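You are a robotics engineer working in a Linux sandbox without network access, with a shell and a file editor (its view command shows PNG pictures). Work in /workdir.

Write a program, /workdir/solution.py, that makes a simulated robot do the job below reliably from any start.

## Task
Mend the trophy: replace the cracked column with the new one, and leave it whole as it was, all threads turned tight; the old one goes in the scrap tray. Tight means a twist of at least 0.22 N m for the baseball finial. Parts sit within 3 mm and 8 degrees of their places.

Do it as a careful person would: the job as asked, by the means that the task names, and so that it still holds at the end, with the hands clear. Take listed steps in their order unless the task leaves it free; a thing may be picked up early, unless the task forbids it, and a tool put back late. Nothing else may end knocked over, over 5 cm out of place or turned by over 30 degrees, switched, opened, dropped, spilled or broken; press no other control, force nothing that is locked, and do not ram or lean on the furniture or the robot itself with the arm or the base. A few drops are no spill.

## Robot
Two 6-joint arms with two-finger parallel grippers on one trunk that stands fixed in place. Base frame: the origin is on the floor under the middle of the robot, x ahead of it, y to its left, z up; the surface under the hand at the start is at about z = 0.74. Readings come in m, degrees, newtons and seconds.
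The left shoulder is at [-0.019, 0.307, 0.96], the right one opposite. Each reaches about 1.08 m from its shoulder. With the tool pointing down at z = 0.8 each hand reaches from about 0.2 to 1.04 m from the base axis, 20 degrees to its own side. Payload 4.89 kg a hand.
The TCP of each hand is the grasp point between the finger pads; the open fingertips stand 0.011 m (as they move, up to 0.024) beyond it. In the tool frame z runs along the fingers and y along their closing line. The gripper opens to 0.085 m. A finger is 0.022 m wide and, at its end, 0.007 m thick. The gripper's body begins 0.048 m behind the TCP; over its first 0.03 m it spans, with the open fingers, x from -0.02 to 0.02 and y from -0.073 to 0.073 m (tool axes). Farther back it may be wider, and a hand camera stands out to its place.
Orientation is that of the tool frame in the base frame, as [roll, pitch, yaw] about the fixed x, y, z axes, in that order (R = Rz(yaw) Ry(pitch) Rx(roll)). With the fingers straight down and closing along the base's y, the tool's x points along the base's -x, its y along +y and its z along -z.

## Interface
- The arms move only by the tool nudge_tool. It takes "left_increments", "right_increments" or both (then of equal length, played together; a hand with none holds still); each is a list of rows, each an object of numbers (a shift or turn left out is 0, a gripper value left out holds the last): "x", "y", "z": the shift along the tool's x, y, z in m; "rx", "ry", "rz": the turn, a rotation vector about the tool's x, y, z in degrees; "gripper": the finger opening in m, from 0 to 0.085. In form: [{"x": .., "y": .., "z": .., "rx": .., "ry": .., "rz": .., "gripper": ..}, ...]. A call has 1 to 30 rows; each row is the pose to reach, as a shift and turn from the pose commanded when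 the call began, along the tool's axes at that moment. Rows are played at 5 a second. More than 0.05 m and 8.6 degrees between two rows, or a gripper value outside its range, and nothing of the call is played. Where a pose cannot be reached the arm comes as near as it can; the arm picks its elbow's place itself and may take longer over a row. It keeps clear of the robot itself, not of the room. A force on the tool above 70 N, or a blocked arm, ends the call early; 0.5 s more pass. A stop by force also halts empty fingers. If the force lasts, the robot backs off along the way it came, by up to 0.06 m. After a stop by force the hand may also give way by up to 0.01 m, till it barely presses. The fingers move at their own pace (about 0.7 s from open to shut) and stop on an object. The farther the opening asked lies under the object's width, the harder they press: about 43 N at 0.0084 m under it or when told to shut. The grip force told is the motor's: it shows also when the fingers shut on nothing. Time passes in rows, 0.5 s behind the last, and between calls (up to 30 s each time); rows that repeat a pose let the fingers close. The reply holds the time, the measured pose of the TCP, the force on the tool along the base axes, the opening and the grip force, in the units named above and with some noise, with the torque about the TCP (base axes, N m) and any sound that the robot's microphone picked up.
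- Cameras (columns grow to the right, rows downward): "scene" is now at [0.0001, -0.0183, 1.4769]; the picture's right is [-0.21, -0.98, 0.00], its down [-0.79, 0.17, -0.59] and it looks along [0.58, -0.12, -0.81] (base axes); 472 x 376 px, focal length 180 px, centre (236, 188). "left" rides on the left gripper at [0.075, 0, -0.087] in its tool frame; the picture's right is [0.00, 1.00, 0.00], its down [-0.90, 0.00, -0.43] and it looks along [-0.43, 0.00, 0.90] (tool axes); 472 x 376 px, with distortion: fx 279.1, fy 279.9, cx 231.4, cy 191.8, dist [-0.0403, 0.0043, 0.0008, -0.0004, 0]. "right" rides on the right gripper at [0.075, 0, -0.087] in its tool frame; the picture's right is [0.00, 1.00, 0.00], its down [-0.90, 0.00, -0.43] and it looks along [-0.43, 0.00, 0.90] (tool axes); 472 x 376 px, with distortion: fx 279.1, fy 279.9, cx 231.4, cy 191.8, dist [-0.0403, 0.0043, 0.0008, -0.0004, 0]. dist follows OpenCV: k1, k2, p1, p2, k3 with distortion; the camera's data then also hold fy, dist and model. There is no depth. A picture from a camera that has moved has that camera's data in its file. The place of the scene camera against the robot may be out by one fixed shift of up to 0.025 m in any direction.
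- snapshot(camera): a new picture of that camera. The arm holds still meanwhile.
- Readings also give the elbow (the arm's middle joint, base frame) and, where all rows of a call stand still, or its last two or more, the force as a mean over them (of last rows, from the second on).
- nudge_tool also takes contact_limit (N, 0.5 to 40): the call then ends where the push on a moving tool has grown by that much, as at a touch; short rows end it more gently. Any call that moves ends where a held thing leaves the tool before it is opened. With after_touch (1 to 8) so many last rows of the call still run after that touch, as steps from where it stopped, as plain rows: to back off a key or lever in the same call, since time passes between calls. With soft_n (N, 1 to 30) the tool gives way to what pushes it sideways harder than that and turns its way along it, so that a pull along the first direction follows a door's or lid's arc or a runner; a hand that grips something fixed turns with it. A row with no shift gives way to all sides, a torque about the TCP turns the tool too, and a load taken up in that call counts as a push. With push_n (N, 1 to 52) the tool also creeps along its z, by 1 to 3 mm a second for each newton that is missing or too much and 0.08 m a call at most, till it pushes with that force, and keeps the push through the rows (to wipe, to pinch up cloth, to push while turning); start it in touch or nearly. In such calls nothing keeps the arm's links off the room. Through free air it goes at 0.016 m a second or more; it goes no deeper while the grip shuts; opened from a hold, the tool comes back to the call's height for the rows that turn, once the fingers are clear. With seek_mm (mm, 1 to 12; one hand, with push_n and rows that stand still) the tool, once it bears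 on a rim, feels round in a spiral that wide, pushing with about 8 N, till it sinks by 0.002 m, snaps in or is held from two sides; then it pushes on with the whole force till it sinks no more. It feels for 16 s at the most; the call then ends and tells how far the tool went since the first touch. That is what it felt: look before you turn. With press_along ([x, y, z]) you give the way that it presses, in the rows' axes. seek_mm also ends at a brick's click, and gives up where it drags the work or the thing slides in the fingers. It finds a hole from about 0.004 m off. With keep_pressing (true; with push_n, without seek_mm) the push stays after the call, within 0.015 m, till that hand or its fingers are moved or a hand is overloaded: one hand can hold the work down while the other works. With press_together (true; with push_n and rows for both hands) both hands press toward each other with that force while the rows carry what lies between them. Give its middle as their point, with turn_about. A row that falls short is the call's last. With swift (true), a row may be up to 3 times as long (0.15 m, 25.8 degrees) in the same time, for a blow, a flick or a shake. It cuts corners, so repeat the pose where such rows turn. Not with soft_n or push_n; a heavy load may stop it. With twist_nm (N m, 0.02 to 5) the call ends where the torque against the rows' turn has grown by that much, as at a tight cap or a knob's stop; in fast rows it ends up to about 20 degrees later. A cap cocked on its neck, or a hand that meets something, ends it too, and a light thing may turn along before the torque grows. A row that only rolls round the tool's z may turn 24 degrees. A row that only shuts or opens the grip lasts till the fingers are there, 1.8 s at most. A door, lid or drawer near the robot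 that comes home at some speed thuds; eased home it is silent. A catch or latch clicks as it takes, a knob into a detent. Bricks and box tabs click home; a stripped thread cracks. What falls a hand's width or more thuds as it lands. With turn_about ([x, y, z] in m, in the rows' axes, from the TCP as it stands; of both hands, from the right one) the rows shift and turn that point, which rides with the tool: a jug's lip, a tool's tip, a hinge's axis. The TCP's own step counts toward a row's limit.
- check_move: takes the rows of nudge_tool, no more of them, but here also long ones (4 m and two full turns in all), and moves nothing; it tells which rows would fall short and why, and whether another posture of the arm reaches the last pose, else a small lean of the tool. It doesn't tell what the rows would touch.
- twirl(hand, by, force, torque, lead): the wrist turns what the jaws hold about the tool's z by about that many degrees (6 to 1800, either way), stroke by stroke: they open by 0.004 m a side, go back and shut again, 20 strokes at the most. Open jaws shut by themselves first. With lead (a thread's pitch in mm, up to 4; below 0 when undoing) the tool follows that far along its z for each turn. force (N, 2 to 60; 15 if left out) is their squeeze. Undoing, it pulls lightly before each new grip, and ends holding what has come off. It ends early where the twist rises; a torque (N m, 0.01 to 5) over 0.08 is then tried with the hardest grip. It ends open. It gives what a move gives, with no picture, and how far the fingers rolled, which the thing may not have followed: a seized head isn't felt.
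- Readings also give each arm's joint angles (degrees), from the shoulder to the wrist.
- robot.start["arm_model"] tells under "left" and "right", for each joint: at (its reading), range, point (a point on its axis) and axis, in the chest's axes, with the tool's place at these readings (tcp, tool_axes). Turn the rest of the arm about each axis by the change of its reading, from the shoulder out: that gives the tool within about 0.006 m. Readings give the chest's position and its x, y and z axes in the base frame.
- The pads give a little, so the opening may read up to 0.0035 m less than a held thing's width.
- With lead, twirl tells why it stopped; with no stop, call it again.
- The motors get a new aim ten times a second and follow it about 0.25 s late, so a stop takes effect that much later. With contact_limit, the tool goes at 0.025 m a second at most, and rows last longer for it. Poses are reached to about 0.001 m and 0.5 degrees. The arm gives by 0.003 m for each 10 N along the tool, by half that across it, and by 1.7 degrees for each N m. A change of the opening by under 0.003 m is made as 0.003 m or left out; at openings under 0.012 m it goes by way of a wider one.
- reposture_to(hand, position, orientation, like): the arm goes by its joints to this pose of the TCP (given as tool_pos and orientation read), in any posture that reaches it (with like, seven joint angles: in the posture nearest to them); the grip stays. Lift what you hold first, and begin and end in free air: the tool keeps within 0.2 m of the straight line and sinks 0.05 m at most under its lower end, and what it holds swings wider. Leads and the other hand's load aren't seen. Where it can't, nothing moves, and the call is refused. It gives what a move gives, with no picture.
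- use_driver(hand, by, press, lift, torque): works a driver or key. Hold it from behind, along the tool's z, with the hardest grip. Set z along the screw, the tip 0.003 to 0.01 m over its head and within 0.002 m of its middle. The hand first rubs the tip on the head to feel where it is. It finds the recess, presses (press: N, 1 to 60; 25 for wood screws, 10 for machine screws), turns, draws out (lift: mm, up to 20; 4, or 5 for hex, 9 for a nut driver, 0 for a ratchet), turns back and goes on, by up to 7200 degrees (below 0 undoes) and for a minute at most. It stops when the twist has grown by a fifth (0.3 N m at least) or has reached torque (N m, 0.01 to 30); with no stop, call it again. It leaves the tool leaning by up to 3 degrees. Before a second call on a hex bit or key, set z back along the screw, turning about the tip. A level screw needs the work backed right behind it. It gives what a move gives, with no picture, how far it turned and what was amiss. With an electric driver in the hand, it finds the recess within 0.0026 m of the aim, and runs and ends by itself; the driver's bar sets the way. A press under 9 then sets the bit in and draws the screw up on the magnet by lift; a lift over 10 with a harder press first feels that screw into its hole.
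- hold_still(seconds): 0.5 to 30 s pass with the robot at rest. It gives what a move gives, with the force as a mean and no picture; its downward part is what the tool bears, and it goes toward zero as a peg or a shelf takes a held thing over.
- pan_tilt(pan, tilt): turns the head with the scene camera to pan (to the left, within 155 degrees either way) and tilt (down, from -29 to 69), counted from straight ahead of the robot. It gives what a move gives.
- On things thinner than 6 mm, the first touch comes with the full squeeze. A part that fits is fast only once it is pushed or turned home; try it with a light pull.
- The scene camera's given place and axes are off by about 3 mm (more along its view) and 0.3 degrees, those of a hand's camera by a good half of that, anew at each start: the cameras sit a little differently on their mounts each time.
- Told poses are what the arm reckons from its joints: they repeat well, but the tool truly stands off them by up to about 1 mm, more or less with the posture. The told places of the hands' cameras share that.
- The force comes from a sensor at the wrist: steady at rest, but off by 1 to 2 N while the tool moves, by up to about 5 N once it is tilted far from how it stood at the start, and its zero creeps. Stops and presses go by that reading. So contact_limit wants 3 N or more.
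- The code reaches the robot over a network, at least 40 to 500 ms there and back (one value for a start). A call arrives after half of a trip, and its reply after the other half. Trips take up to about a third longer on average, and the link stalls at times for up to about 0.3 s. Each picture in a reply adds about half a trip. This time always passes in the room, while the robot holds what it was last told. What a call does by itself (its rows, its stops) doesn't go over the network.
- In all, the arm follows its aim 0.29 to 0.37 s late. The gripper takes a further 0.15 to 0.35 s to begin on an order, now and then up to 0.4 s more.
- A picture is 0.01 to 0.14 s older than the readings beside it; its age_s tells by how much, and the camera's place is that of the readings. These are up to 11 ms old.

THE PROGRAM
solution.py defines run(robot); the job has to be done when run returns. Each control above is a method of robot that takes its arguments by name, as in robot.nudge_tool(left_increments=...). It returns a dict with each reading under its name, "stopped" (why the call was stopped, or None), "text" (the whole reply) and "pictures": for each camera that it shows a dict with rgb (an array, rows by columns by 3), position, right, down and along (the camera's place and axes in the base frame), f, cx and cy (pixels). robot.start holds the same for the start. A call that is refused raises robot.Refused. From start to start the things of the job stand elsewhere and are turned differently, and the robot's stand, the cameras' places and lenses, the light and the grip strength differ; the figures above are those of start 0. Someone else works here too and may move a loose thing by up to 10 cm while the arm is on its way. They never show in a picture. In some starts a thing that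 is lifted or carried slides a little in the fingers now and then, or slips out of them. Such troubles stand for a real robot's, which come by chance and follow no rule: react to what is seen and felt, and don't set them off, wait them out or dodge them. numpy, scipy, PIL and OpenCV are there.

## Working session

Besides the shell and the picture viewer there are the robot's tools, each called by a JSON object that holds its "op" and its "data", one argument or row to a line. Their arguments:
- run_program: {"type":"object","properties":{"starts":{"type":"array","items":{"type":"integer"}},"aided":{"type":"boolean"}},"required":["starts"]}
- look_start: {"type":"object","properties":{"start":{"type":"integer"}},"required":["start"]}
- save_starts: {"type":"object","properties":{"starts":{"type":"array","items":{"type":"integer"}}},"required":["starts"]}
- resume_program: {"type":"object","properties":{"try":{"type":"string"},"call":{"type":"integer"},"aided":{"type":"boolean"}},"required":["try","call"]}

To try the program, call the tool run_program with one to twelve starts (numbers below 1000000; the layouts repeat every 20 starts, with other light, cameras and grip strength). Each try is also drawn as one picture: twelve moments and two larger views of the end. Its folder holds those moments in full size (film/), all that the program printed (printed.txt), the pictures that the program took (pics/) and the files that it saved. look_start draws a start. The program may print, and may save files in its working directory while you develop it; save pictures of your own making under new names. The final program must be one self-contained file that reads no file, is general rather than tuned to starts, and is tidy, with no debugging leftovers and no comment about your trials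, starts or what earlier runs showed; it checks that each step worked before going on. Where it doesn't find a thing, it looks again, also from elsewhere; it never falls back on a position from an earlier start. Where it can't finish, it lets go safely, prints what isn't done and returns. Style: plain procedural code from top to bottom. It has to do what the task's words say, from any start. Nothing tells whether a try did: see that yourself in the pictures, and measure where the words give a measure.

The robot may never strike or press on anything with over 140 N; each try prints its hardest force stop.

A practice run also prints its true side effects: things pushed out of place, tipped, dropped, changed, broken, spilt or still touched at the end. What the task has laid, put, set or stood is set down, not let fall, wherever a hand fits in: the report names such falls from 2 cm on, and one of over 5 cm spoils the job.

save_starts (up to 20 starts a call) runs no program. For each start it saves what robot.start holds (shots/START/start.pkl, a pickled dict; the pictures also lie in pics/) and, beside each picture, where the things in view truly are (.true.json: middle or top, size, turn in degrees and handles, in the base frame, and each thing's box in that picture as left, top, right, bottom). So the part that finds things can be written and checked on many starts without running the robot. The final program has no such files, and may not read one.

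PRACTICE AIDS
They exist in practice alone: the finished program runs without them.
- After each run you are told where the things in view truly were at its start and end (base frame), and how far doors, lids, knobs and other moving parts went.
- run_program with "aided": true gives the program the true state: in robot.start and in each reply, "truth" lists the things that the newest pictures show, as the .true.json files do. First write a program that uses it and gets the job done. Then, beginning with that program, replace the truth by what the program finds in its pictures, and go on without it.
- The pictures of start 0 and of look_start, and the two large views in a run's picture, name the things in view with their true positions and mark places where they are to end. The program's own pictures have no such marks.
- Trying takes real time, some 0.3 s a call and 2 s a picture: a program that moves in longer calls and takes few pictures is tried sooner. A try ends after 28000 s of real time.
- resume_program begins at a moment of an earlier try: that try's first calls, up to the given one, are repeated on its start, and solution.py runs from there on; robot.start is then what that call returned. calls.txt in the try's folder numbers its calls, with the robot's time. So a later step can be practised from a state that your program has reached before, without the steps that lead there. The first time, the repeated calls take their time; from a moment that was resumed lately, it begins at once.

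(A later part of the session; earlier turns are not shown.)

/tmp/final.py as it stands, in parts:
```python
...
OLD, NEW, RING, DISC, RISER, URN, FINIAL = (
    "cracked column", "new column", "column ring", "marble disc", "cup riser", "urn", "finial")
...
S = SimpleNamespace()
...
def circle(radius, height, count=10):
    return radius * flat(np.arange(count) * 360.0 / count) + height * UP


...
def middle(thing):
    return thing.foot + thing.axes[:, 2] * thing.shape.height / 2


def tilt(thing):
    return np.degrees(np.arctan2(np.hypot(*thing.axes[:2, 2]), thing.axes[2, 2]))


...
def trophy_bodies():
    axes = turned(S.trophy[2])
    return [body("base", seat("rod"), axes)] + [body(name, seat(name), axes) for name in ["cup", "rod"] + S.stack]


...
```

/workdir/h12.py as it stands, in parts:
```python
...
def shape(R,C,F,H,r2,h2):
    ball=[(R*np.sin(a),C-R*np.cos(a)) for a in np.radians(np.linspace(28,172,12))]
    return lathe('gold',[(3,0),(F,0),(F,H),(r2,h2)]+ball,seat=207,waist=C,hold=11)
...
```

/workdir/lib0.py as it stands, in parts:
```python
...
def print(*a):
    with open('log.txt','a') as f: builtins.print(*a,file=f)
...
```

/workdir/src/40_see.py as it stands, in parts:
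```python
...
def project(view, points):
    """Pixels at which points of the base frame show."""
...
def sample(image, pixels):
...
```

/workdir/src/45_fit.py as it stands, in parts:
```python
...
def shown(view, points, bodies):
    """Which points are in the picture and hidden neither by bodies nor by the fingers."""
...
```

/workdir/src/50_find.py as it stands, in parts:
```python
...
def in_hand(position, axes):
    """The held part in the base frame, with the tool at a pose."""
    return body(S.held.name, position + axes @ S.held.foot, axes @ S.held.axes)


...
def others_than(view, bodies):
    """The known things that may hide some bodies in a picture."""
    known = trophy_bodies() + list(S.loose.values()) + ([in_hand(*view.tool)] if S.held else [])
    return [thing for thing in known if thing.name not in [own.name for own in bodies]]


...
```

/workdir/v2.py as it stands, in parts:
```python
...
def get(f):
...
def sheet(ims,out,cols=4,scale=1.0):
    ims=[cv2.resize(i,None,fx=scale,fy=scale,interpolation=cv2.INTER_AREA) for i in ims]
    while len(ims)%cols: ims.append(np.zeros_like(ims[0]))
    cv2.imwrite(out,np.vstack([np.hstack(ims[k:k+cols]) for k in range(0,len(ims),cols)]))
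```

```bash
cd /workdir; grep -h "^identify \(cracked\|new\) column" runs/*/log.txt | awk '{print}' | sed 's/\[//;s/\]//' | awk '{n=NF; if ($(n-2)>0.55 && $(n-1)>0.9) print $2, "tilt", $(n-4), "share", $(n-2), "like", $(n-1), "blue", $n}' | sort -k1,1 -k9,9n | awk '{c[$1]++; print}' | (head -60; echo ...; tail -5); cat h19.py | head -40; ls runs/026_start405 | head -100
```

```text
cracked tilt 89.8 share 0.8823000192642212 like 1.1741 blue 0.2097
cracked tilt 89.9 share 0.883400022983551 like 1.2165 blue 0.2158
cracked tilt 89.9 share 0.8738999962806702 like 1.306 blue 0.2249
new tilt 0.3077 share 0.7578999996185303 like 1.3488 blue 0.2409
new tilt 2.6518 share 0.7222999930381775 like 1.6869 blue 0.3491
new tilt 0.3327 share 0.7763000130653381 like 1.3429 blue 0.3742
new tilt 0.2853 share 0.8335999846458435 like 1.3517 blue 0.3754
new tilt 0.1432 share 0.7850000262260437 like 1.3402 blue 0.3773
new tilt 0.1985 share 0.8891000151634216 like 1.3335 blue 0.3805
new tilt 0.0554 share 0.8307999968528748 like 1.3844 blue 0.3819
new tilt 0.1969 share 0.8425999879837036 like 1.359 blue 0.3836
new tilt 0.1919 share 0.8145999908447266 like 1.4158 blue 0.3844
new tilt 0.2071 share 0.7242000102996826 like 1.4066 blue 0.3876
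new tilt 0.4089 share 0.8355000019073486 like 1.3446 blue 0.3884
new tilt 0.0873 share 0.822700023651123 like 1.3457 blue 0.3896
new tilt 0.8131 share 0.7368999719619751 like 1.324 blue 0.3909
new tilt 0.3788 share 0.7186999917030334 like 1.3542 blue 0.3916
new tilt 0.2337 share 0.8173999786376953 like 1.6553 blue 0.3922
new tilt 0.3683 share 0.8062999844551086 like 1.3738 blue 0.3924
new tilt 0.3076 share 0.7813000082969666 like 1.3237 blue 0.3926
new tilt 0.2734 share 0.7166000008583069 like 1.2898 blue 0.3929
new tilt 0.1109 share 0.7897999882698059 like 1.342 blue 0.3941
new tilt 0.3167 share 0.79339998960495 like 1.3093 blue 0.3941
new tilt 0.0922 share 0.8144000172615051 like 1.3343 blue 0.3945
new tilt 0.1753 share 0.8068000078201294 like 1.6514 blue 0.3951
new tilt 0.166 share 0.8288999795913696 like 1.3678 blue 0.3956
new tilt 0.3271 share 0.8224999904632568 like 1.686 blue 0.3969
new tilt 0.2691 share 0.77920001745224 like 1.3519 blue 0.3974
new tilt 0.1603 share 0.8436999917030334 like 1.3409 blue 0.3987
new tilt 0.1458 share 0.7601000070571899 like 1.6773 blue 0.399
new tilt 0.1006 share 0.8623999953269958 like 1.3498 blue 0.4019
new tilt 0.3159 share 0.8529999852180481 like 1.3964 blue 0.4019
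new tilt 0.216 share 0.8230000138282776 like 1.3812 blue 0.4031
new tilt 0.1183 share 0.8583999872207642 like 1.3313 blue 0.4037
new tilt 0.1102 share 0.8507000207901001 like 1.3314 blue 0.4038
new tilt 0.2133 share 0.8269000053405762 like 1.3704 blue 0.4039
new tilt 0.1086 share 0.8281999826431274 like 1.3199 blue 0.4051
new tilt 0.0799 share 0.7354999780654907 like 1.3559 blue 0.4057
new tilt 0.3779 share 0.8371000289916992 like 1.3735 blue 0.4058
new tilt 0.2186 share 0.8925999999046326 like 1.4316 blue 0.4072
new tilt 0.1062 share 0.8770999908447266 like 1.362 blue 0.4098
new tilt 90.1 share 0.8654000163078308 like 1.5187 blue 0.4103
new tilt 0.2347 share 0.8903999924659729 like 1.3505 blue 0.4104
new tilt 0.2136 share 0.8126000165939331 like 1.3839 blue 0.4114
new tilt 0.3912 share 0.8019000291824341 like 1.3846 blue 0.4114
new tilt 0.0488 share 0.8633999824523926 like 1.3688 blue 0.4132
new tilt 0.0288 share 0.8195000290870667 like 1.4054 blue 0.4146
new tilt 0.1607 share 0.8392999768257141 like 1.3751 blue 0.4164
new tilt 0.1113 share 0.8353999853134155 like 1.4033 blue 0.4175
new tilt 0.0599 share 0.7522000074386597 like 1.3325 blue 0.4209
new tilt 0.1208 share 0.8068000078201294 like 1.4819 blue 0.4216
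new tilt 0.2227 share 0.8416000008583069 like 1.4375 blue 0.4221
new tilt 0.3753 share 0.8188999891281128 like 1.4053 blue 0.4248
new tilt 90.0 share 0.8255000114440918 like 1.5428 blue 0.4312
new tilt 0.4492 share 0.8489000201225281 like 1.4686 blue 0.4332
new tilt 89.8 share 0.8827000260353088 like 1.4547 blue 0.4348
new tilt 0.2959 share 0.7742000222206116 like 1.3601 blue 0.4353
new tilt 0.1063 share 0.8220000267028809 like 1.3532 blue 0.4367
new tilt 0.3687 share 0.8331999778747559 like 1.346 blue 0.4438
...
import glob,re
for f in sorted(glob.glob('runs/01[4-9]_*/log.txt')+glob.glob('runs/02[4-6]_*/log.txt')):
    L=open(f).read().split('\n')
    for i,l in enumerate(L):
        if l.startswith('finial turned'):
            p=[x for x in L[max(0,i-6):i] if 'start_thread' in x][-1:]
            t=[x for x in L[i-3:i] if 'finial [' in x][-1:]
            pose=re.search(r'\| (\[.*?\]) (\[.*?\])',p[0]).groups() if p else ''
            nxt=[x for x in L[i:] if x.startswith(('TROUBLE','torques [0','TRIAL'))][:1]
            print(f[5:-8],l[14:],pose,re.search(r'finial \[.*?t\d+',t[0]).group(0)[-22:] if t else '',nxt)
001_locate_trophy.look_at_right_none.pkl
002_survey.locate_trophy_right_none.pkl
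003_survey.locate_trophy_right_none.pkl
004_survey.locate_trophy_right_none.pkl
005_search.look_at_right_none.pkl
006_inspect.look_at_right_none.pkl
007_inspect.look_at_right_none.pkl
008_lower_over_finial.check_trophy_right_none.pkl
009_clear_away.unscrew_right_finial.pkl
010_clear_away.set_down_right_finial.pkl
011_clear_away.set_down_right_none.pkl
012_take_off.check_trophy_right_none.pkl
013_take_off.check_trophy_right_none.pkl
014_take_off.check_trophy_right_none.pkl
015_clear_away.take_off_right_urn.pkl
016_clear_away.set_down_right_urn.pkl
017_clear_away.set_down_right_none.pkl
018_take_off.check_trophy_right_none.pkl
019_take_off.check_trophy_right_none.pkl
020_clear_away.take_off_right_cup-riser.pkl
021_clear_away.set_down_right_cup-riser.pkl
022_clear_away.set_down_right_none.pkl
023_take_off.check_trophy_right_none.pkl
024_take_off.check_trophy_right_none.pkl
025_clear_away.take_off_right_marble-disc.pkl
026_clear_away.set_down_right_marble-disc.pkl
027_clear_away.set_down_right_none.pkl
028_take_off.check_trophy_right_none.pkl
029_take_off.check_trophy_right_none.pkl
030_clear_away.take_off_right_column-ring.pkl
031_clear_away.set_down_right_column-ring.pkl
032_clear_away.set_down_right_none.pkl
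033_take_off.check_trophy_right_none.pkl
034_take_off.check_trophy_right_none.pkl
035_mend.take_off_right_cracked-column.pkl
036__run_code.mend_right_none.pkl
037_regroup.look_at_right_none.pkl
038_search.look_at_right_none.pkl
039_inspect.look_at_right_none.pkl
040_inspect.look_at_right_none.pkl
041_search.look_at_right_none.pkl
042_inspect.look_at_right_none.pkl
043_inspect.look_at_right_none.pkl
044_inspect.look_at_right_none.pkl
045_inspect.look_at_right_none.pkl
046_search.look_at_right_none.pkl
047_search.look_at_right_none.pkl
048_search.look_at_right_none.pkl
049_search.look_at_right_none.pkl
050_search.look_at_right_none.pkl
051_search.look_at_right_none.pkl
052_search.look_at_right_none.pkl
053_search.look_at_right_none.pkl
054_regroup.look_at_right_none.pkl
055_search.look_at_right_none.pkl
056_inspect.look_at_right_none.pkl
057_inspect.look_at_right_none.pkl
058_search.look_at_right_none.pkl
059_inspect.look_at_right_none.pkl
060_inspect.look_at_right_none.pkl
061_inspect.look_at_right_none.pkl
062_inspect.look_at_right_none.pkl
063_search.look_at_right_none.pkl
064_search.look_at_right_none.pkl
065_search.look_at_right_none.pkl
066_search.look_at_right_none.pkl
067_search.look_at_right_none.pkl
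068_search.look_at_right_none.pkl
069_search.look_at_right_none.pkl
070_search.look_at_right_none.pkl
071_regroup.look_at_right_none.pkl
072_search.look_at_right_none.pkl
073_inspect.look_at_right_none.pkl
074_inspect.look_at_right_none.pkl
075_search.look_at_right_none.pkl
076_inspect.look_at_right_none.pkl
077_inspect.look_at_right_none.pkl
078_inspect.look_at_right_none.pkl
079_inspect.look_at_right_none.pkl
080_search.look_at_right_none.pkl
081_search.look_at_right_none.pkl
082_search.look_at_right_none.pkl
083_search.look_at_right_none.pkl
084_search.look_at_right_none.pkl
085_search.look_at_right_none.pkl
086_search.look_at_right_none.pkl
087_search.look_at_right_none.pkl
calls.txt
film
film.png
log.txt
pics
printed.txt
solution.py
```

```bash
cd /workdir; cat > q1.py <<'E'
from v2 import *
ims=[]
for f in ['runs/026_start405/039_inspect.look_at_right_none.pkl','runs/026_start405/040_inspect.look_at_right_none.pkl','runs/026_start405/006_inspect.look_at_right_none.pkl','runs/026_start405/007_inspect.look_at_right_none.pkl']:
    v=get(f); ims.append(cv2.resize(np.ascontiguousarray(v.rgb[...,::-1]),None,fx=1.6,fy=1.6))
    print({k:(t.get('centre'),t.get('tilt')) for k,t in v.T.items() if 'column' in k})
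sheet(ims,'my/q1.png',2)
E
python3 q1.py
```

```text
{'new column': ([0.448, -0.094, 0.775], 0), 'column ring': ([0.453, 0.058, 0.746], 0), 'cracked column': ([0.534, -0.094, 0.759], 90)}
{'new column': ([0.448, -0.094, 0.775], 0), 'column ring': ([0.453, 0.058, 0.746], 0), 'cracked column': ([0.534, -0.094, 0.759], 90)}
{'new column': ([0.448, -0.094, 0.775], 0), 'column ring': ([0.604, -0.21, 0.853], 0), 'cracked column': ([0.604, -0.21, 0.812], 0)}
{'new column': ([0.448, -0.094, 0.775], 0), 'column ring': ([0.604, -0.21, 0.853], 0), 'cracked column': ([0.604, -0.21, 0.812], 0)}
```

View /workdir/my/q1.png

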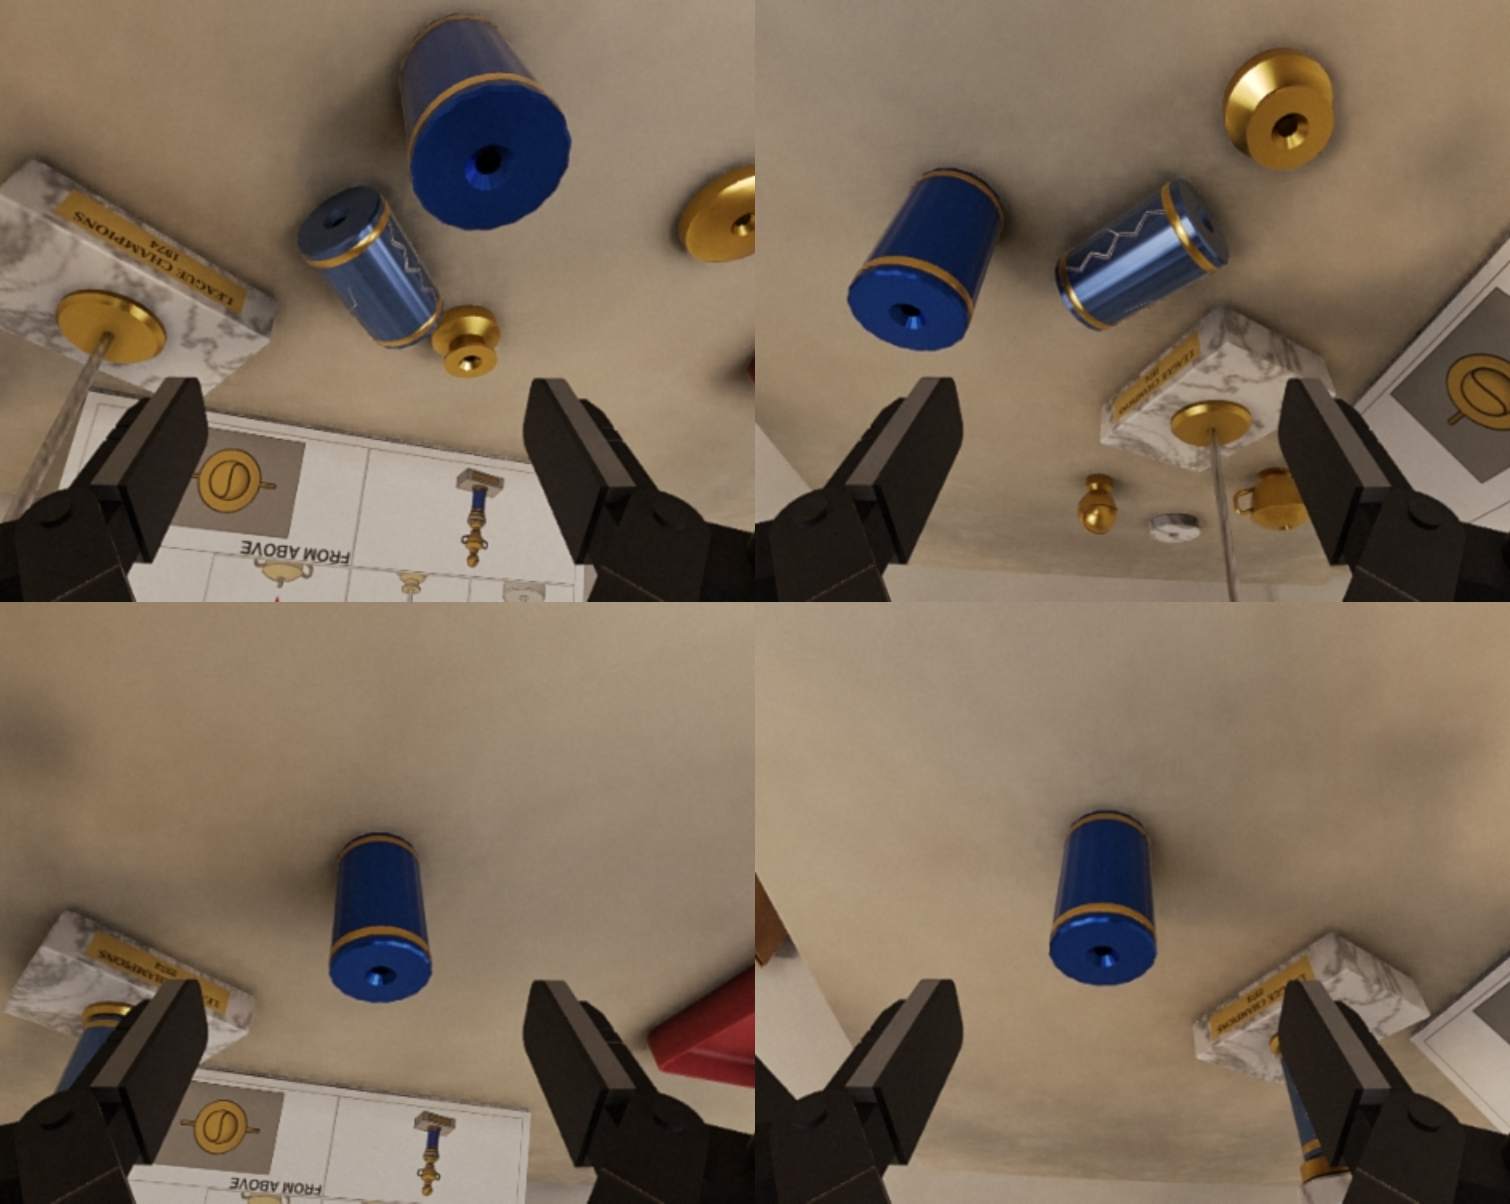

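```bash
cd /workdir; cat > q2.py <<'E'
from v2 import *
import random
fs=sorted(glob.glob('runs/02[0456]_*/*_right_*.pkl')+glob.glob('runs/019_*/*_right_*.pkl'))
print(len(fs))
random.seed(1); fs=random.sample(fs,min(len(fs),1300))
def depth(v,thing,others):
    points=[circle(r,h,24) for r,h in zip(thing.shape.radii[::9],thing.shape.heights[::9])]
    points=thing.foot+np.vstack(points)@thing.axes.T
    eye=v.position
    ok=shown(v,points,[thing]+others)
    if ok.sum()<60 or np.linalg.norm(middle(thing)-eye)>0.42: return None
    bl=cv2.GaussianBlur(v.rgb.astype(np.float32),(0,0),0.8); r,g,b=np.moveaxis(np.log(bl+8),-1,0)
    w=-(r-b-S.table_tone['right'][0])
    x=sample(w.astype(np.float32),project(v,points))[ok]
    return np.percentile(x,[50,75,90])
res={OLD:[],NEW:[]}
for f in fs:
    try: v=get(f)
    except Exception as e: continue
    if 'right' not in S.table_tone: continue
    things=list(S.loose.values())+([in_hand(*v.tool)] if S.held else [])+[t for t in trophy_bodies()] if S.trophy is not None else []
    for t in things:
        if t.name in res:
            d=depth(v,t,others_than(v,[t]))
            if d is not None: res[t.name].append((d,f,tilt(t)))
for n,r in res.items():
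    a=np.array([x[0] for x in r]); print(n,len(a)); print(np.round(np.percentile(a,[0,1,5,25,50,75,95,99,100],axis=0).T,2))
    o=np.argsort(a[:,2]); 
    for i in (o[:6] if n==NEW else o[-6:]): print(np.round(r[i][0],2),r[i][1],round(r[i][2]))
E
time python3 q2.py
```

```text
2781
cracked column 443
[[-0.55 -0.37  0.03  0.24  0.27  0.31  0.41  0.5   0.64]
 [-0.44 -0.19  0.21  0.44  0.51  0.6   0.67  0.74  0.76]
 [-0.01  0.07  0.3   0.54  0.63  0.69  0.75  0.78  0.83]]
[0.46 0.74 0.78] runs/026_start404/148_locate_trophy.look_at_right_none.pkl 0
[0.39 0.71 0.78] runs/026_start402/035_take_up.check_loose_right_none.pkl 0
[0.34 0.75 0.78] runs/026_start404/048_locate_trophy.look_at_right_none.pkl 0
[0.58 0.76 0.78] runs/026_start404/047_regroup.look_at_right_none.pkl 0
[0.51 0.74 0.82] runs/026_start404/049_locate_trophy.look_at_right_none.pkl 0
[-0.07  0.74  0.83] runs/026_start404/096_locate_trophy.look_at_right_none.pkl 0
new column 309
[[-0.9  -0.25  0.02  0.27  0.38  0.5   0.77  1.2   1.36]
 [-0.87  0.01  0.19  0.61  0.85  1.26  1.49  1.55  1.6 ]
 [-0.85  0.01  0.51  0.85  1.16  1.48  1.6   1.64  1.67]]
[-0.9  -0.87 -0.85] runs/026_start419/065_fetch.set_down_right_finial.pkl 0
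[-0.04 -0.02 -0.01] runs/024_start203/042_regroup.look_at_right_none.pkl 0
[-0.01 -0.    0.01] runs/024_start203/091_fetch.set_down_right_none.pkl 0
[-0.    0.01  0.01] runs/024_start203/102__run_code.mend_right_none.pkl 0
[0.01 0.01 0.02] runs/024_start203/129_inspect.look_at_right_none.pkl 0
[0.01 0.02 0.04] runs/024_start203/120_take_up.check_loose_right_none.pkl 0
real	0m36.580s
user	0m32.876s
sys	0m0.837s
```

```bash
cd /workdir; sed -i 's/points=\[circle(r,h,24) for r,h in zip(thing.shape.radii\[::9\],thing.shape.heights\[::9\])\]/points=[circle(0.012,h,12) for h in thing.shape.heights[::9]]/; s/ok=shown(v,points,\[thing\]+others)/ok=shown(v,points,others)/; s/>0.42/>0.36/' q2.py; time python3 q2.py
```

```text
2781
cracked column 218
[[-0.02  0.07  0.47  0.58  0.63  0.65  0.72  0.79  0.82]
 [-0.02  0.41  0.58  0.64  0.67  0.71  0.76  0.84  0.89]
 [-0.02  0.5   0.61  0.66  0.7   0.73  0.79  0.87  0.91]]
[0.76 0.79 0.81] runs/019_start48/030_clear_away.take_off_right_column-ring.pkl 0
[0.61 0.68 0.81] runs/026_start401/053_inspect.look_at_right_none.pkl 0
[0.61 0.69 0.82] runs/026_start401/068_inspect.look_at_right_none.pkl 0
[0.81 0.85 0.88] runs/026_start401/070_search.look_at_right_none.pkl 0
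[0.82 0.87 0.89] runs/026_start401/085_search.look_at_right_none.pkl 0
[0.79 0.89 0.91] runs/019_start51/032_clear_away.take_off_right_column-ring.pkl 0
new column 149
[[-0.95 -0.49  0.06  1.16  1.44  1.54  1.67  1.74  1.81]
 [-0.87  0.04  0.2   1.44  1.57  1.66  1.74  1.81  1.86]
 [-0.85  0.08  0.97  1.5   1.62  1.71  1.79  1.86  1.89]]
[-0.9  -0.87 -0.85] runs/026_start419/065_fetch.set_down_right_finial.pkl 0
[0.03 0.03 0.04] runs/024_start203/117_inspect.look_at_right_none.pkl 0
[0.06 0.08 0.11] runs/024_start203/130_inspect.look_at_right_none.pkl 0
[0.07 0.09 0.11] runs/024_start203/045_inspect.look_at_right_none.pkl 0
[0.02 0.05 0.56] runs/024_start203/120_take_up.check_loose_right_none.pkl 0
[0.04 0.07 0.6 ] runs/024_start203/086_inspect.look_at_right_none.pkl 0
real	0m25.995s
user	0m25.422s
sys	0m0.561s
```

```bash
cd /workdir; cat runs/026_start406/printed.txt | head -30; grep -n "finial turned\|TROUBLE\|TRIAL" runs/026_start406/log.txt | head -30; cat h17.py
```

```text
TEST finial
trial 0 leaflet 0.1 -40 ([0.616, -0.02, 0.757], 81)
  back on after 102 s
trial 1 leaflet 0.11 -60 ([0.534, 0.158, 0.756], 82)
  back on after 105 s
trial 2 leaflet 0.14 -40 ([0.725, -0.35, 0.756], 81)
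  back on after 86 s
trial 3 tray 0.12 40 ([0.436, 0.344, 0.766], 141)
Mishap: the finial is not where it was.
Mishap: the finial is not where it was.
  back on after 216 s
trial 4 leaflet 0.12 -40 ([0.595, -0.12, 0.757], 81)
  back on after 98 s
The trophy is mended, and the cracked column is in the scrap tray.
122:TRIAL 0
220:finial turned 0.0051
251:TRIAL 1
346:finial turned 0.0056
376:TRIAL 2
468:finial turned 0.0046
502:TRIAL 3
536:TROUBLE the finial is not where it was
606:TROUBLE the finial is not where it was
698:finial turned 0.0054
728:TRIAL 4
821:finial turned 0.0059
from v2 import *
import json
v=get(sorted(glob.glob('runs/017_start47/*set_down*.pkl'))[0]); cam=S.camera
d=sys.argv[1]; ims=[]
for f in sorted(glob.glob(d+'/pics/*_right.json'))[int(sys.argv[2]):int(sys.argv[3]) or None]:
    j=json.load(open(f)); p,a=camera_of(j); A=a@cam[1].T; P=p-A@cam[0]; pose=pose_of(P,A); room,roll,pts=arm_at(pose)
    print(f[-14:-11],pose[:3].round(3),pose[3:].round(0),'room %.3f roll %.0f'%(room,roll),'arm z',pts[:,2].round(3))
    im=cv2.imread(f[:-5]+'.png'); cv2.putText(im,f[-14:-11],(5,25),0,0.9,(255,255,255),2); ims.append(im)
sheet(ims,'my/a.png',4,0.68)
```

```bash
cd /workdir; sed -n 455,503p runs/026_start406/log.txt | cut -c1-330; echo ......; sed -n 690,730p runs/026_start406/log.txt | cut -c1-330
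```

```text
LOOK 059_start_thread.bring_over_rod_right_finial real 2151 cpu 52
see_held finial [0.4646, -0.0075, -0.8621] [0.192, -0.0293, -0.0002] 0.838699996471405
  play 529.1 trim.shift_by 2 {'y': -0.0002, 'z': 0.0121}  | [0.4519, -0.0744, 0.9972] [-173.5, 0.1, -0.4] F [0.3, -0.3, 0.0] T [0.03, 0.05, -0.01] w 0.0349 j7 -160.2 err [0.0, 0.9, -0.4] 
      = finial [0.451, -0.075, 0.987] y5.0 t0
  play 532.1 feel.shift_by 12 {'z': 0.0113} {'contact_limit': 3} | [0.4516, -0.0756, 0.9891] [-173.5, 0.1, -0.5] F [-0.7, -0.7, 0.6] T [0.0, 0.04, 0.0] w 0.0349 j7 -160.3 err [-0.3, -0.3, 0.0] STOP stopped in row 11 (right hand): the force on the tool changed by as much as was asked; the commanded pose now lies on the row's line
      | stopped in row 11 (right hand): the force on the tool changed by as much as was asked; the commanded pose now lies on the row's line, as far along as the tool got
      = base [0.451, -0.076, 0.849] y136.0 t0; riser [0.451, -0.076, 0.886] y130.0 t0; finial [0.451, -0.076, 0.979] y5.0 t0
  play 533.6 feel.shift_by 4 {'z': 0.0032} {'contact_limit': 3} | [0.4516, -0.0756, 0.9891] [-173.5, 0.1, -0.5] F [0.2, 0.2, 0.7] T [-0.01, 0.05, 0.01] w 0.0349 j7 -160.3 err [-0.3, -0.3, 0.0] STOP stopped in row 4 (right hand): the force on the tool changed by as much as was asked; the commanded pose now lies on the row's line,
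      | stopped in row 4 (right hand): the force on the tool changed by as much as was asked; the commanded pose now lies on the row's line, as far along as the tool got
probe [0.0, 0.0, 0.0] [-0.3, -0.1, -4.5]
  play 535.3 mount.start_thread 30 {'x': -0.0014, 'y': -0.0004, 'rx': -0.2931, 'ry': -0.5898, 'rz': -127.9983} {'push_n': 5, 'twist_nm': 0.25} | [0.4516, -0.0757, 0.989] [174.1, 0.1, -0.5] F [1.3, 0.2, 0.7] T [-0.01, 0.15, -0.04] w 0.0349 j7 -147.9 err [0.0, 0.0, 0.0] STOP stopped in row 4 (right hand): the torque grew by the am
      | stopped in row 4 (right hand): the torque grew by the amount asked; the commanded pose is now the measured one
      = finial [0.451, -0.076, 0.979] y-8.0 t0
finial turned 0.0046
  play 536.4 start_thread.let_go_finial 1 {'z': -0.0002}  | [0.4516, -0.0757, 0.989] [174.2, 0.1, -0.5] F [0.4, 0.0, 0.5] T [0.02, 0.06, -0.03] w 0.0349 j7 -148.0 err [-0.0, 0.0, -0.2] 
      = finial [0.451, -0.076, 0.979] y-7.0 t0
  play 537.8 let_go_finial.open_to 1 {'gripper': 0.048}  | [0.4516, -0.0757, 0.989] [174.2, 0.1, -0.5] F [0.48, -0.02, 0.47] T [-0.01, 0.08, 0.0] w 0.0479 j7 -148.0 err [-0.0, 0.0, -0.2] 
  play 539.2 start_thread.shift_by 3 {'y': -0.0004, 'z': -0.045}  | [0.4516, -0.0757, 1.0342] [174.2, 0.1, -0.5] F [0.7, -0.2, -0.5] T [0.01, 0.13, -0.03] w 0.0479 j7 -148.0 err [0.0, 0.0, 0.2] 
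route 39 0
  play 546.1 lower_over_finial.travel 30 {'x': -0.0004, 'z': 0.0031, 'rx': -0.3557, 'ry': -0.6174, 'rz': -123.2871, 'gripper': 0.06}  | [0.4515, -0.0756, 1.031] [-62.5, 0.2, -0.4] F [0.6, -0.1, 0.0] T [0.0, 0.07, -0.02] w 0.0601 j7 89.0 err [0.3, -0.0, 0.1] 
  play 548.7 lower_over_finial.travel 9 {'z': 0.0009, 'rx': -0.0859, 'ry': 0.0915, 'rz': 71.0132, 'gripper': 0.06}  | [0.4513, -0.0759, 1.0303] [-133.3, 0.1, 0.1] F [0.3, 0.2, 0.2] T [-0.03, 0.04, -0.02] w 0.0601 j7 159.8 err [0.3, -0.4, 0.3] 
LOOK 060_lower_over_finial.check_trophy_right_none real 2226 cpu 52
see_trophy [-0.4372, -0.4085] 45.9 0.6653000116348267 1.2703
  play 550.4 trim.shift_by 1 {'x': -0.0005, 'y': -0.0003, 'z': -0.0001}  | [0.4503, -0.0759, 1.0301] [-133.2, 0.1, 0.1] F [0.5, 0.0, 0.3] T [0.01, 0.07, 0.0] w 0.0601 j7 159.7 err [-0.3, 0.1, -0.2] 
  play 553.4 feel.shift_by 11 {'x': 0.0002, 'y': 0.0002, 'z': 0.0414} {'contact_limit': 6} | [0.4506, -0.076, 0.9886] [-133.2, 0.1, 0.1] F [0.5, 0.0, 0.4] T [-0.02, 0.07, -0.01] w 0.0601 j7 159.7 err [-0.3, 0.0, -0.3] 
  play 554.8 mend.unscrew 3 {}  | [0.4506, -0.076, 0.9887] [-133.2, 0.1, 0.1] F [0.38, -0.18, 0.38] T [-0.01, 0.06, -0.01] w 0.0601 j7 159.7 err [-0.3, 0.0, -0.2] 
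  play 555.9 grip_finial.roll_by 1 {'rz': 5.3}  | [0.4506, -0.076, 0.9887] [-138.6, 0.1, 0.1] F [0.5, -0.2, 0.5] T [0.02, 0.08, 0.01] w 0.0601 j7 165.1 err [-0.3, 0.0, -0.2] 
  play 557.7 grip_finial.close_to 2 {'gripper': 0.0234}  | [0.4507, -0.0761, 0.9888] [-138.6, 0.1, 0.1] F [0.44, -0.14, 0.74] T [0.01, 0.05, 0.01] w 0.0346 j7 165.1 err [-0.1, -0.1, -0.0] 
  play 561.7 unscrew.roll_by 15 {'z': -0.0011, 'rz': -330.0}  | [0.4508, -0.0755, 0.99] [-168.7, -0.0, 0.0] F [0.3, -0.5, 0.3] T [0.04, 0.11, -0.02] w 0.0346 j7 -164.8 err [0.0, 0.5, 0.0] 
      = finial [0.451, -0.076, 0.98] y-38.0 t0
  play 563.1 mend.unscrew 3 {'z': -0.0015}  | [0.4508, -0.0758, 0.9913] [-168.8, -0.0, 0.0] F [0.36, -0.2, -0.23] T [-0.02, 0.12, -0.04] w 0.0346 j7 -164.7 err [0.0, 0.2, -0.2] 
      = finial [0.451, -0.076, 0.981] y-38.0 t0
  play 564.6 mend.unscrew 3 {'z': -0.0015}  | [0.4509, -0.0755, 0.9928] [-168.8, -0.0, 0.0] F [0.44, 0.01, -0.65] T [0.02, 0.06, -0.03] w 0.0346 j7 -164.7 err [0.1, 0.5, -0.2] 
      = finial [0.451, -0.076, 0.982] y-38.0 t0
  play 566.0 mend.unscrew 3 {'z': -0.0015}  | [0.4507, -0.0757, 0.9945] [-168.8, -0.0, 0.0] F [0.4, -0.09, -0.87] T [-0.03, 0.07, -0.02] w 0.0346 j7 -164.7 err [-0.1, 0.3, 0.0] 
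      = finial [0.451, -0.076, 0.984] y-38.0 t0
  play 568.2 feel.shift_by 7 {'z': -0.025} {'contact_limit': 6} | [0.4507, -0.0759, 1.0192] [-168.8, 0.1, 0.0] F [0.5, -0.2, -0.8] T [0.02, 0.07, -0.03] w 0.0346 j7 -164.7 err [-0.1, 0.1, -0.3] 
      = finial [0.451, -0.076, 1.009] y-38.0 t0
LOOK 061_mend.unscrew_right_finial real 2316 cpu 53
see_trophy [0.3333, -0.0048] 46.0 0.6615999937057495 1.2762
route 32 0.0011
  play 575.7 mend.travel 30 {'x': 0.0513, 'y': -0.3014, 'z': 0.1573, 'rx': 18.0751, 'ry': -33.6731, 'rz': 54.2126}  | [0.4418, 0.2298, 0.862] [135.3, 36.8, -0.2] F [0.6, -0.1, 0.1] T [-0.05, 0.1, -0.03] w 0.0346 j7 -99.1 err [0.0, 0.5, 0.4] 
      = finial [0.438, 0.234, 0.853] y-100.0 t37
  play 577.0 mend.travel 2 {'x': -0.0162, 'y': -0.0191, 'z': 0.012, 'rx': 3.1786, 'ry': -3.3295, 'rz': 4.0053}  | [0.4408, 0.2572, 0.8621] [129.9, 40.0, 0.2] F [0.6, 0.4, -0.2] T [-0.1, 0.08, 0.0] w 0.0346 j7 -91.5 err [-0.2, 0.1, 0.5] 
      = finial [0.437, 0.262, 0.854] y-106.0 t40
  play 578.6 mend.open_to 1 {'gripper': 0.0626}  | [0.4409, 0.2577, 0.8622] [129.9, 40.0, 0.2] F [0.44, 0.18, 0.12] T [-0.06, 0.07, -0.01] w 0.0626 j7 -91.5 err [0.0, 0.6, 0.4] 
      = finial [0.436, 0.344, 0.766] y121.0 t141; tray [0.46, 0.291, 0.755] y-90.0 t0
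TRIAL 3
LOOK 062__run_code.mend_right_none real 2351 cpu 53
......
      = base [0.45, -0.076, 0.849] y136.0 t0; finial [0.45, -0.076, 0.979] y-116.0 t0; cracked column [0.45, -0.076, 0.812] y135.0 t0
  play 783.2 feel.shift_by 4 {'z': 0.0038} {'contact_limit': 3} | [0.4499, -0.0761, 0.9898] [-173.4, -0.0, 0.0] F [0.6, -0.3, 0.8] T [0.03, 0.1, -0.01] w 0.0338 j7 -160.1 err [-0.5, -0.2, 0.0] STOP stopped in row 4 (right hand): the force on the tool changed by as much as was asked; the commanded pose now lies on the row's line,
      | stopped in row 4 (right hand): the force on the tool changed by as much as was asked; the commanded pose now lies on the row's line, as far along as the tool got
probe [0.0, 0.0, 0.0] [-0.5, -0.2, -4.4]
  play 790.0 mount.start_thread 30 {'x': 0.0006, 'y': 0.0004, 'rx': -0.1778, 'ry': -0.0016, 'rz': -127.9998} {'push_n': 5, 'twist_nm': 0.25} | [0.4513, -0.0762, 0.9887] [-45.7, 0.1, 0.1] F [2.8, -0.7, 5.3] T [0.06, 0.06, 0.0] w 0.0338 j7 72.2 err [0.2, -0.0, -1.1] 
      = finial [0.45, -0.076, 0.978] y12.0 t0
  play 793.0 mount.start_thread 11 {'x': 0.0004, 'y': -0.0004, 'rz': 88.0} {'push_n': 5, 'twist_nm': 0.25} | [0.4502, -0.0765, 0.9888] [-133.3, 0.0, 0.0] F [-0.1, -0.2, 3.7] T [0.01, 0.06, 0.02] w 0.0338 j7 159.8 err [-0.3, -0.3, -1.0] 
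      = finial [0.45, -0.076, 0.978] y-76.0 t0
finial turned 0.0054
  play 794.1 start_thread.let_go_finial 1 {'z': -0.0011}  | [0.4502, -0.0765, 0.9888] [-133.3, 0.0, 0.0] F [0.3, -0.1, 0.8] T [0.02, 0.01, -0.02] w 0.0338 j7 159.8 err [-0.3, -0.3, -2.1] 
  play 795.7 let_go_finial.open_to 1 {'gripper': 0.048}  | [0.4502, -0.0765, 0.9888] [-133.3, 0.0, 0.0] F [0.39, -0.33, 0.78] T [0.01, 0.14, -0.01] w 0.0482 j7 159.7 err [-0.3, -0.3, -2.1] 
  play 797.1 start_thread.shift_by 3 {'z': -0.045}  | [0.4499, -0.0766, 1.0329] [-133.3, 0.0, 0.0] F [0.6, -0.2, 0.0] T [-0.01, 0.11, 0.0] w 0.0482 j7 159.7 err [-0.3, -0.1, -0.9] 
route 1 0
  play 798.9 lower_over_finial.travel 1 {'x': 0.0009, 'z': 0.0038, 'rz': 0.248, 'gripper': 0.06}  | [0.4508, -0.0753, 1.0294] [-133.8, -0.0, 0.0] F [0.5, -0.6, 0.3] T [0.07, 0.1, -0.01] w 0.0605 j7 160.3 err [-0.0, 0.6, -0.6] 
LOOK 096_lower_over_finial.check_trophy_right_none real 3062 cpu 89
see_trophy [-0.2318, 0.0934] 46.8 0.708899974822998 1.3178
  play 800.5 trim.shift_by 1 {'x': -0.0003, 'z': 0.0002}  | [0.4508, -0.0753, 1.0294] [-133.8, -0.0, 0.0] F [0.3, -0.5, 0.2] T [0.05, 0.06, -0.01] w 0.0605 j7 160.3 err [0.2, 0.5, 0.0] 
  play 803.5 feel.shift_by 11 {'x': -0.0005, 'y': 0.0002, 'z': 0.0407} {'contact_limit': 6} | [0.4505, -0.0758, 0.9884] [-133.8, 0.1, 0.0] F [0.5, 0.0, 0.4] T [0.0, 0.08, -0.02] w 0.0605 j7 160.3 err [0.1, 0.5, -0.3] 
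  play 804.9 mend.unscrew 3 {}  | [0.4505, -0.0758, 0.9883] [-133.8, -0.0, 0.0] F [0.44, -0.19, 0.63] T [0.03, 0.09, -0.01] w 0.0605 j7 160.3 err [0.1, 0.5, -0.4] 
  play 806.0 grip_finial.roll_by 1 {'rz': 4.7}  | [0.4506, -0.0758, 0.9883] [-138.4, -0.0, 0.0] F [0.9, -0.5, 0.8] T [0.07, 0.14, -0.01] w 0.0605 j7 164.9 err [0.2, 0.5, -0.4] 
  play 807.8 grip_finial.close_to 2 {'gripper': 0.0234}  | [0.4507, -0.076, 0.9884] [-138.5, -0.0, 0.0] F [1.12, -0.99, 0.92] T [0.04, 0.12, 0.0] w 0.0346 j7 164.9 err [0.2, 0.1, -0.2] 
  play 811.6 unscrew.roll_by 15 {'z': -0.0011, 'rz': -330.0}  | [0.4504, -0.076, 0.9898] [-168.6, -0.0, -0.1] F [0.8, -0.4, 0.8] T [0.07, 0.11, 0.0] w 0.0346 j7 -165.0 err [-0.1, 0.1, 0.1] 
      = finial [0.45, -0.076, 0.979] y-106.0 t0
  play 813.1 mend.unscrew 3 {'z': -0.0015}  | [0.4506, -0.0758, 0.9909] [-168.6, -0.0, 0.0] F [0.56, -0.36, -0.14] T [0.07, 0.09, -0.02] w 0.0346 j7 -164.9 err [0.1, 0.3, -0.3] 
      = finial [0.451, -0.076, 0.98] y-106.0 t0
  play 814.5 mend.unscrew 3 {'z': -0.0015}  | [0.4507, -0.076, 0.9928] [-168.6, -0.0, 0.0] F [0.44, -0.48, -0.34] T [0.04, 0.1, -0.03] w 0.0346 j7 -164.9 err [0.2, 0.1, 0.1] 
      = finial [0.451, -0.076, 0.982] y-106.0 t0
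  play 815.9 mend.unscrew 3 {'z': -0.0015}  | [0.4509, -0.076, 0.9941] [-168.6, -0.0, 0.0] F [0.49, -0.52, -0.51] T [0.02, 0.11, -0.01] w 0.0346 j7 -164.9 err [0.4, 0.1, -0.1] 
      = finial [0.451, -0.076, 0.983] y-106.0 t0
  play 818.1 feel.shift_by 7 {'z': -0.025} {'contact_limit': 6} | [0.4506, -0.0762, 1.0189] [-168.6, -0.0, 0.0] F [0.7, -0.7, -0.3] T [0.07, 0.12, -0.04] w 0.0346 j7 -164.9 err [0.1, -0.1, -0.3] 
      = finial [0.45, -0.076, 1.008] y-106.0 t0
LOOK 097_mend.unscrew_right_finial real 3173 cpu 90
see_trophy [-0.0179, -0.3231] 46.8 0.6626999974250793 1.2873
route 26 0.0016
  play 824.8 mend.travel 26 {'x': 0.1462, 'y': 0.0526, 'z': 0.16, 'rx': -42.1339, 'ry': 23.5505, 'rz': 115.7619}  | [0.6043, -0.0985, 0.8603] [70.0, -39.9, 0.1] F [-1.6, -2.3, -0.5] T [0.25, -0.19, 0.08] w 0.0346 j7 -34.9 err [0.1, -0.3, 1.1] 
      = finial [0.602, -0.105, 0.852] y139.0 t40
  play 826.4 mend.open_to 1 {'gripper': 0.0626}  | [0.6043, -0.0985, 0.8601] [70.1, -39.9, 0.1] F [-1.48, -2.1, -0.24] T [0.22, -0.2, 0.09] w 0.0623 j7 -34.9 err [0.0, -0.2, 0.5] 
      = finial [0.595, -0.12, 0.757] y130.0 t81; leaflet [0.744, -0.003, 0.873] y-83.0 t0
TRIAL 4
LOOK 098__run_code.mend_right_none real 3209 cpu 90
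STEP regroup finial
```

```bash
cd /workdir; sed -n 335,378p runs/026_start406/log.txt | cut -c1-300; python3 h19.py | awk '{print}' | cut -c1-200 | grep -v "t0 \|t1 " | head -40
```

```text
      = finial [0.45, -0.075, 0.987] y-172.0 t0
  play 407.8 feel.shift_by 12 {'z': 0.0113} {'contact_limit': 3} | [0.4505, -0.0754, 0.9886] [-173.3, -0.1, -0.1] F [-0.5, -0.7, -0.6] T [0.0, 0.02, 0.0] w 0.0349 j7 -160.2 err [-0.1, 0.3, 0.0] STOP stopped in row 10 (right hand): the force on the tool changed by as much as was asked; the commanded 
      | stopped in row 10 (right hand): the force on the tool changed by as much as was asked; the commanded pose now lies on the row's line, as far along as the tool got
      = base [0.451, -0.075, 0.849] y136.0 t0; finial [0.451, -0.075, 0.979] y-172.0 t0
  play 409.2 feel.shift_by 3 {'z': 0.0029} {'contact_limit': 3} | [0.4505, -0.0754, 0.9886] [-173.3, -0.1, -0.2] F [0.1, 0.2, 0.7] T [-0.04, 0.03, -0.01] w 0.0349 j7 -160.2 err [-0.1, 0.3, 0.0] STOP stopped in row 3 (right hand): the force on the tool changed by as much as was asked; the commanded p
      | stopped in row 3 (right hand): the force on the tool changed by as much as was asked; the commanded pose now lies on the row's line, as far along as the tool got
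probe [0.0, 0.0, 0.0] [-0.1, 0.4, -4.5]
  play 416.1 mount.start_thread 30 {'x': 0.0002, 'y': 0.0002, 'rx': 0.1536, 'ry': -0.1429, 'rz': -127.9999} {'push_n': 5, 'twist_nm': 0.25} | [0.451, -0.0755, 0.9879] [-45.4, -0.0, -0.1] F [-0.8, -0.8, 5.3] T [0.0, 0.11, 0.04] w 0.0349 j7 71.9 err [0.2, 0.4, -0.7] 
      = finial [0.451, -0.075, 0.978] y-44.0 t0
  play 419.1 mount.start_thread 11 {'x': 0.0002, 'rx': -0.1536, 'rz': 87.9999} {'push_n': 5, 'twist_nm': 0.25} | [0.4505, -0.0756, 0.9875] [-133.6, -0.0, -0.1] F [-0.6, -0.8, 5.4] T [0.04, 0.06, 0.05] w 0.0349 j7 160.1 err [-0.1, 0.2, -1.1] 
      = finial [0.451, -0.075, 0.978] y-132.0 t0
finial turned 0.0056
  play 420.1 start_thread.let_go_finial 1 {'z': -0.0016}  | [0.4505, -0.0756, 0.9875] [-133.7, -0.1, -0.1] F [0.8, -0.5, 0.2] T [0.09, 0.07, 0.02] w 0.0349 j7 160.1 err [-0.1, 0.2, -2.7] 
  play 421.7 let_go_finial.open_to 1 {'gripper': 0.048}  | [0.4505, -0.0756, 0.9875] [-133.7, -0.0, -0.1] F [0.26, -0.51, 0.13] T [0.1, 0.06, 0.02] w 0.0479 j7 160.1 err [-0.1, 0.2, -2.7] 
  play 423.1 start_thread.shift_by 3 {'z': -0.045}  | [0.4507, -0.0758, 1.0323] [-133.7, -0.1, -0.1] F [0.1, -0.6, -0.2] T [0.08, 0.02, -0.03] w 0.0479 j7 160.1 err [0.2, -0.2, -0.2] 
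route 1 0
  play 424.9 lower_over_finial.travel 1 {'y': 0.0003, 'z': 0.0025, 'rx': -0.1, 'ry': -0.0001, 'rz': -0.1693, 'gripper': 0.06}  | [0.4506, -0.0755, 1.0301] [-133.2, -0.0, -0.1] F [-0.1, -0.4, -0.2] T [0.05, 0.0, -0.03] w 0.0601 j7 159.6 err [-0.2, 0.2, 0.1] 
LOOK 043_lower_over_finial.check_trophy_right_none real 1856 cpu 39
see_trophy [-0.0268, 0.4522] 45.1 0.7213000059127808 1.3159
  play 428.5 feel.shift_by 11 {'x': 0.0002, 'z': 0.0414} {'contact_limit': 6} | [0.451, -0.0755, 0.9881] [-133.2, -0.0, -0.1] F [-0.1, -0.5, 0.2] T [0.08, 0.0, -0.02] w 0.0601 j7 159.6 err [0.2, -0.1, -0.6] 
  play 430.0 mend.unscrew 3 {}  | [0.451, -0.0755, 0.9881] [-133.2, -0.0, -0.1] F [0.25, -0.29, 0.41] T [0.04, 0.03, -0.02] w 0.0601 j7 159.6 err [0.2, -0.1, -0.6] 
  play 431.0 grip_finial.roll_by 1 {'rz': 5.4}  | [0.451, -0.0755, 0.9881] [-138.8, -0.0, -0.1] F [0.1, -0.4, 0.6] T [0.05, 0.03, -0.01] w 0.0601 j7 165.2 err [0.2, -0.1, -0.6] 
  play 432.8 grip_finial.close_to 2 {'gripper': 0.0234}  | [0.4508, -0.0753, 0.9882] [-138.8, -0.1, -0.1] F [-0.42, 0.28, 0.5] T [0.06, 0.02, 0.0] w 0.0346 j7 165.3 err [-0.1, 0.1, -0.2] 
  play 436.6 unscrew.roll_by 15 {'z': -0.0011, 'rz': -330.0}  | [0.4509, -0.0752, 0.9893] [-168.8, -0.1, -0.1] F [0.2, -0.1, 0.1] T [0.06, 0.03, 0.0] w 0.0346 j7 -164.7 err [0.0, 0.2, -0.3] 
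      = finial [0.451, -0.075, 0.979] y-162.0 t0
  play 438.1 mend.unscrew 3 {'z': -0.0015}  | [0.4509, -0.0755, 0.9907] [-168.9, -0.1, -0.1] F [0.3, -0.24, -0.46] T [0.04, 0.08, -0.01] w 0.0346 j7 -164.7 err [0.0, -0.1, -0.4] 
      = finial [0.451, -0.075, 0.98] y-162.0 t0
  play 439.5 mend.unscrew 3 {'z': -0.0015}  | [0.451, -0.0754, 0.9927] [-168.9, -0.1, -0.1] F [0.29, -0.24, -0.55] T [0.05, 0.07, -0.01] w 0.0346 j7 -164.7 err [0.1, 0.0, 0.1] 
      = finial [0.451, -0.075, 0.982] y-162.0 t0
  play 440.9 mend.unscrew 3 {'z': -0.0015}  | [0.4511, -0.0754, 0.9933] [-168.9, -0.1, -0.1] F [0.34, -0.36, -0.69] T [0.04, 0.03, -0.01] w 0.0346 j7 -164.7 err [0.2, 0.0, -0.8] 
      = finial [0.451, -0.075, 0.983] y-162.0 t0
  play 443.2 feel.shift_by 7 {'z': -0.025} {'contact_limit': 6} | [0.4509, -0.0754, 1.0187] [-168.9, -0.0, 0.0] F [0.5, -0.6, -0.9] T [0.1, 0.09, -0.03] w 0.0346 j7 -164.7 err [0.0, 0.0, -0.4] 
      = finial [0.451, -0.076, 1.008] y-162.0 t0
LOOK 044_mend.unscrew_right_finial real 1948 cpu 40
see_trophy [0.2626, -0.1438] 45.5 0.667900025844574 1.3119
route 23 0.0012
  play 449.2 mend.travel 23 {'x': 0.1719, 'y': 0.1446, 'z': 0.1414, 'rx': -28.3026, 'ry': 33.0437, 'rz': 77.6879}  | [0.6483, -0.1841, 0.8785] [109.8, -40.4, 0.1] F [-1.3, -1.5, -1.0] T [0.13, -0.17, 0.19] w 0.0346 j7 -84.8 err [0.8, -0.5, 1.1] 
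      = finial [0.651, -0.191, 0.87] y119.0 t40
  play 450.6 mend.open_to 1 {'gripper': 0.0626}  | [0.6482, -0.184, 0.8784] [109.9, -40.4, 0.1] F [-1.16, -1.71, -0.2] T [0.18, -0.13, 0.18] w 0.0626 j7 -84.8 err [0.4, -0.2, 0.6] 
      | heard: thud
      = finial [0.725, -0.347, 0.757] y-141.0 t83
TRIAL 2
LOOK 045__run_code.mend_right_none real 1973 cpu 40
      = finial [0.725, -0.35, 0.756] y-142.0 t81
017_start38 0.0053 ('[0.5644, -0.2057, 0.9907]', '[-151.2, 5.3, 0.3]') .207, 0.98] y-127.0 t5 ['torques [0.36, 0.36, 0.15, 0.49, 0.48]']
017_start40 0.0054 ('[0.5041, -0.1783, 0.9904]', '[-146.8, 5.0, 0.7]') 179, 0.979] y-163.0 t4 ['torques [0.42, 0.38, 0.43, 0.57, 0.52]']
017_start41 0.0046 ('[0.313, -0.1031, 0.9898]', '[61.9, 5.3, 0.6]') 0.103, 0.98] y-63.0 t6 ['torques [0.24, 0.35, 0.34, 0.26, 0.42]']
019_start48 0.0064 ('[0.5357, -0.0696, 0.9889]', '[-136.7, 4.5, -0.6]')  ['torques [0.39, 0.4, 0.53, 0.6, 0.55]']
019_start49 0.0047 ('[0.5182, -0.1039, 0.9896]', '[136.3, -0.0, 0.2]')  ['torques [0.36, 0.22, 0.43, 0.52, 0.38]']
019_start50 0.0058 ('[0.5437, -0.1281, 0.9884]', '[-142.5, 0.1, -0.1]')  ['torques [0.43, 0.4, 0.3, 0.26, 0.36]']
019_start51 0.0057 ('[0.382, -0.1881, 0.9883]', '[-144.0, -0.1, -0.1]')  ['torques [0.45, 0.59, 0.45, 0.18, 0.53]']
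019_start52 0.0058 ('[0.4298, -0.1658, 0.9884]', '[-142.9, 0.2, 0.1]')  ['torques [0.32, 0.39, 0.28, 0.47, 0.45]']
019_start53 0.0057 ('[0.3983, -0.1885, 0.9886]', '[-145.1, 0.3, 0.0]')  ['torques [0.39, 0.44, 0.34, 0.5, 0.61]']
019_start54 0.0047 ('[0.5225, -0.2492, 0.9904]', '[-155.9, 4.0, 0.2]')  ['torques [0.28, 0.37, 0.39, 0.26, 0.44]']
019_start55 0.0057 ('[0.6049, -0.1708, 0.9886]', '[-148.3, -0.1, -0.3]')  ['torques [0.37, 0.42, 0.41, 0.6, 0.52]']
019_start56 0.0058 ('[0.5275, -0.2228, 0.9877]', '[-152.1, -0.2, 0.3]')  ['torques [0.23, 0.31, 0.37, 0.3, 0.33]']
019_start57 0.0057 ('[0.5521, -0.2111, 0.9886]', '[-151.7, -0.0, -0.1]')  ['torques [0.45, 0.45, 0.41, 0.51, 0.66]']
019_start58 0.0054 ('[0.5607, -0.2086, 0.9888]', '[-151.2, 0.1, 0.0]')  ['torques [0.27, 0.23, 0.37, 0.31, 0.35]']
019_start59 0.0053 ('[0.4758, -0.2397, 0.9883]', '[-153.2, 0.1, 0.3]')  ['torques [0.33, 0.36, 0.31, 0.48, 0.48]']
026_start406 0.0051 ('[0.4512, -0.0786, 0.9903]', '[-134.1, 5.6, 0.7]') 0.08, 0.98] y-118.0 t6 ['TRIAL 1']
026_start419 0.0047 ('[0.4795, -0.2374, 0.9905]', '[-153.7, 4.3, 0.7]') -0.238, 0.98] y89.0 t6 ['TRIAL 1']
```

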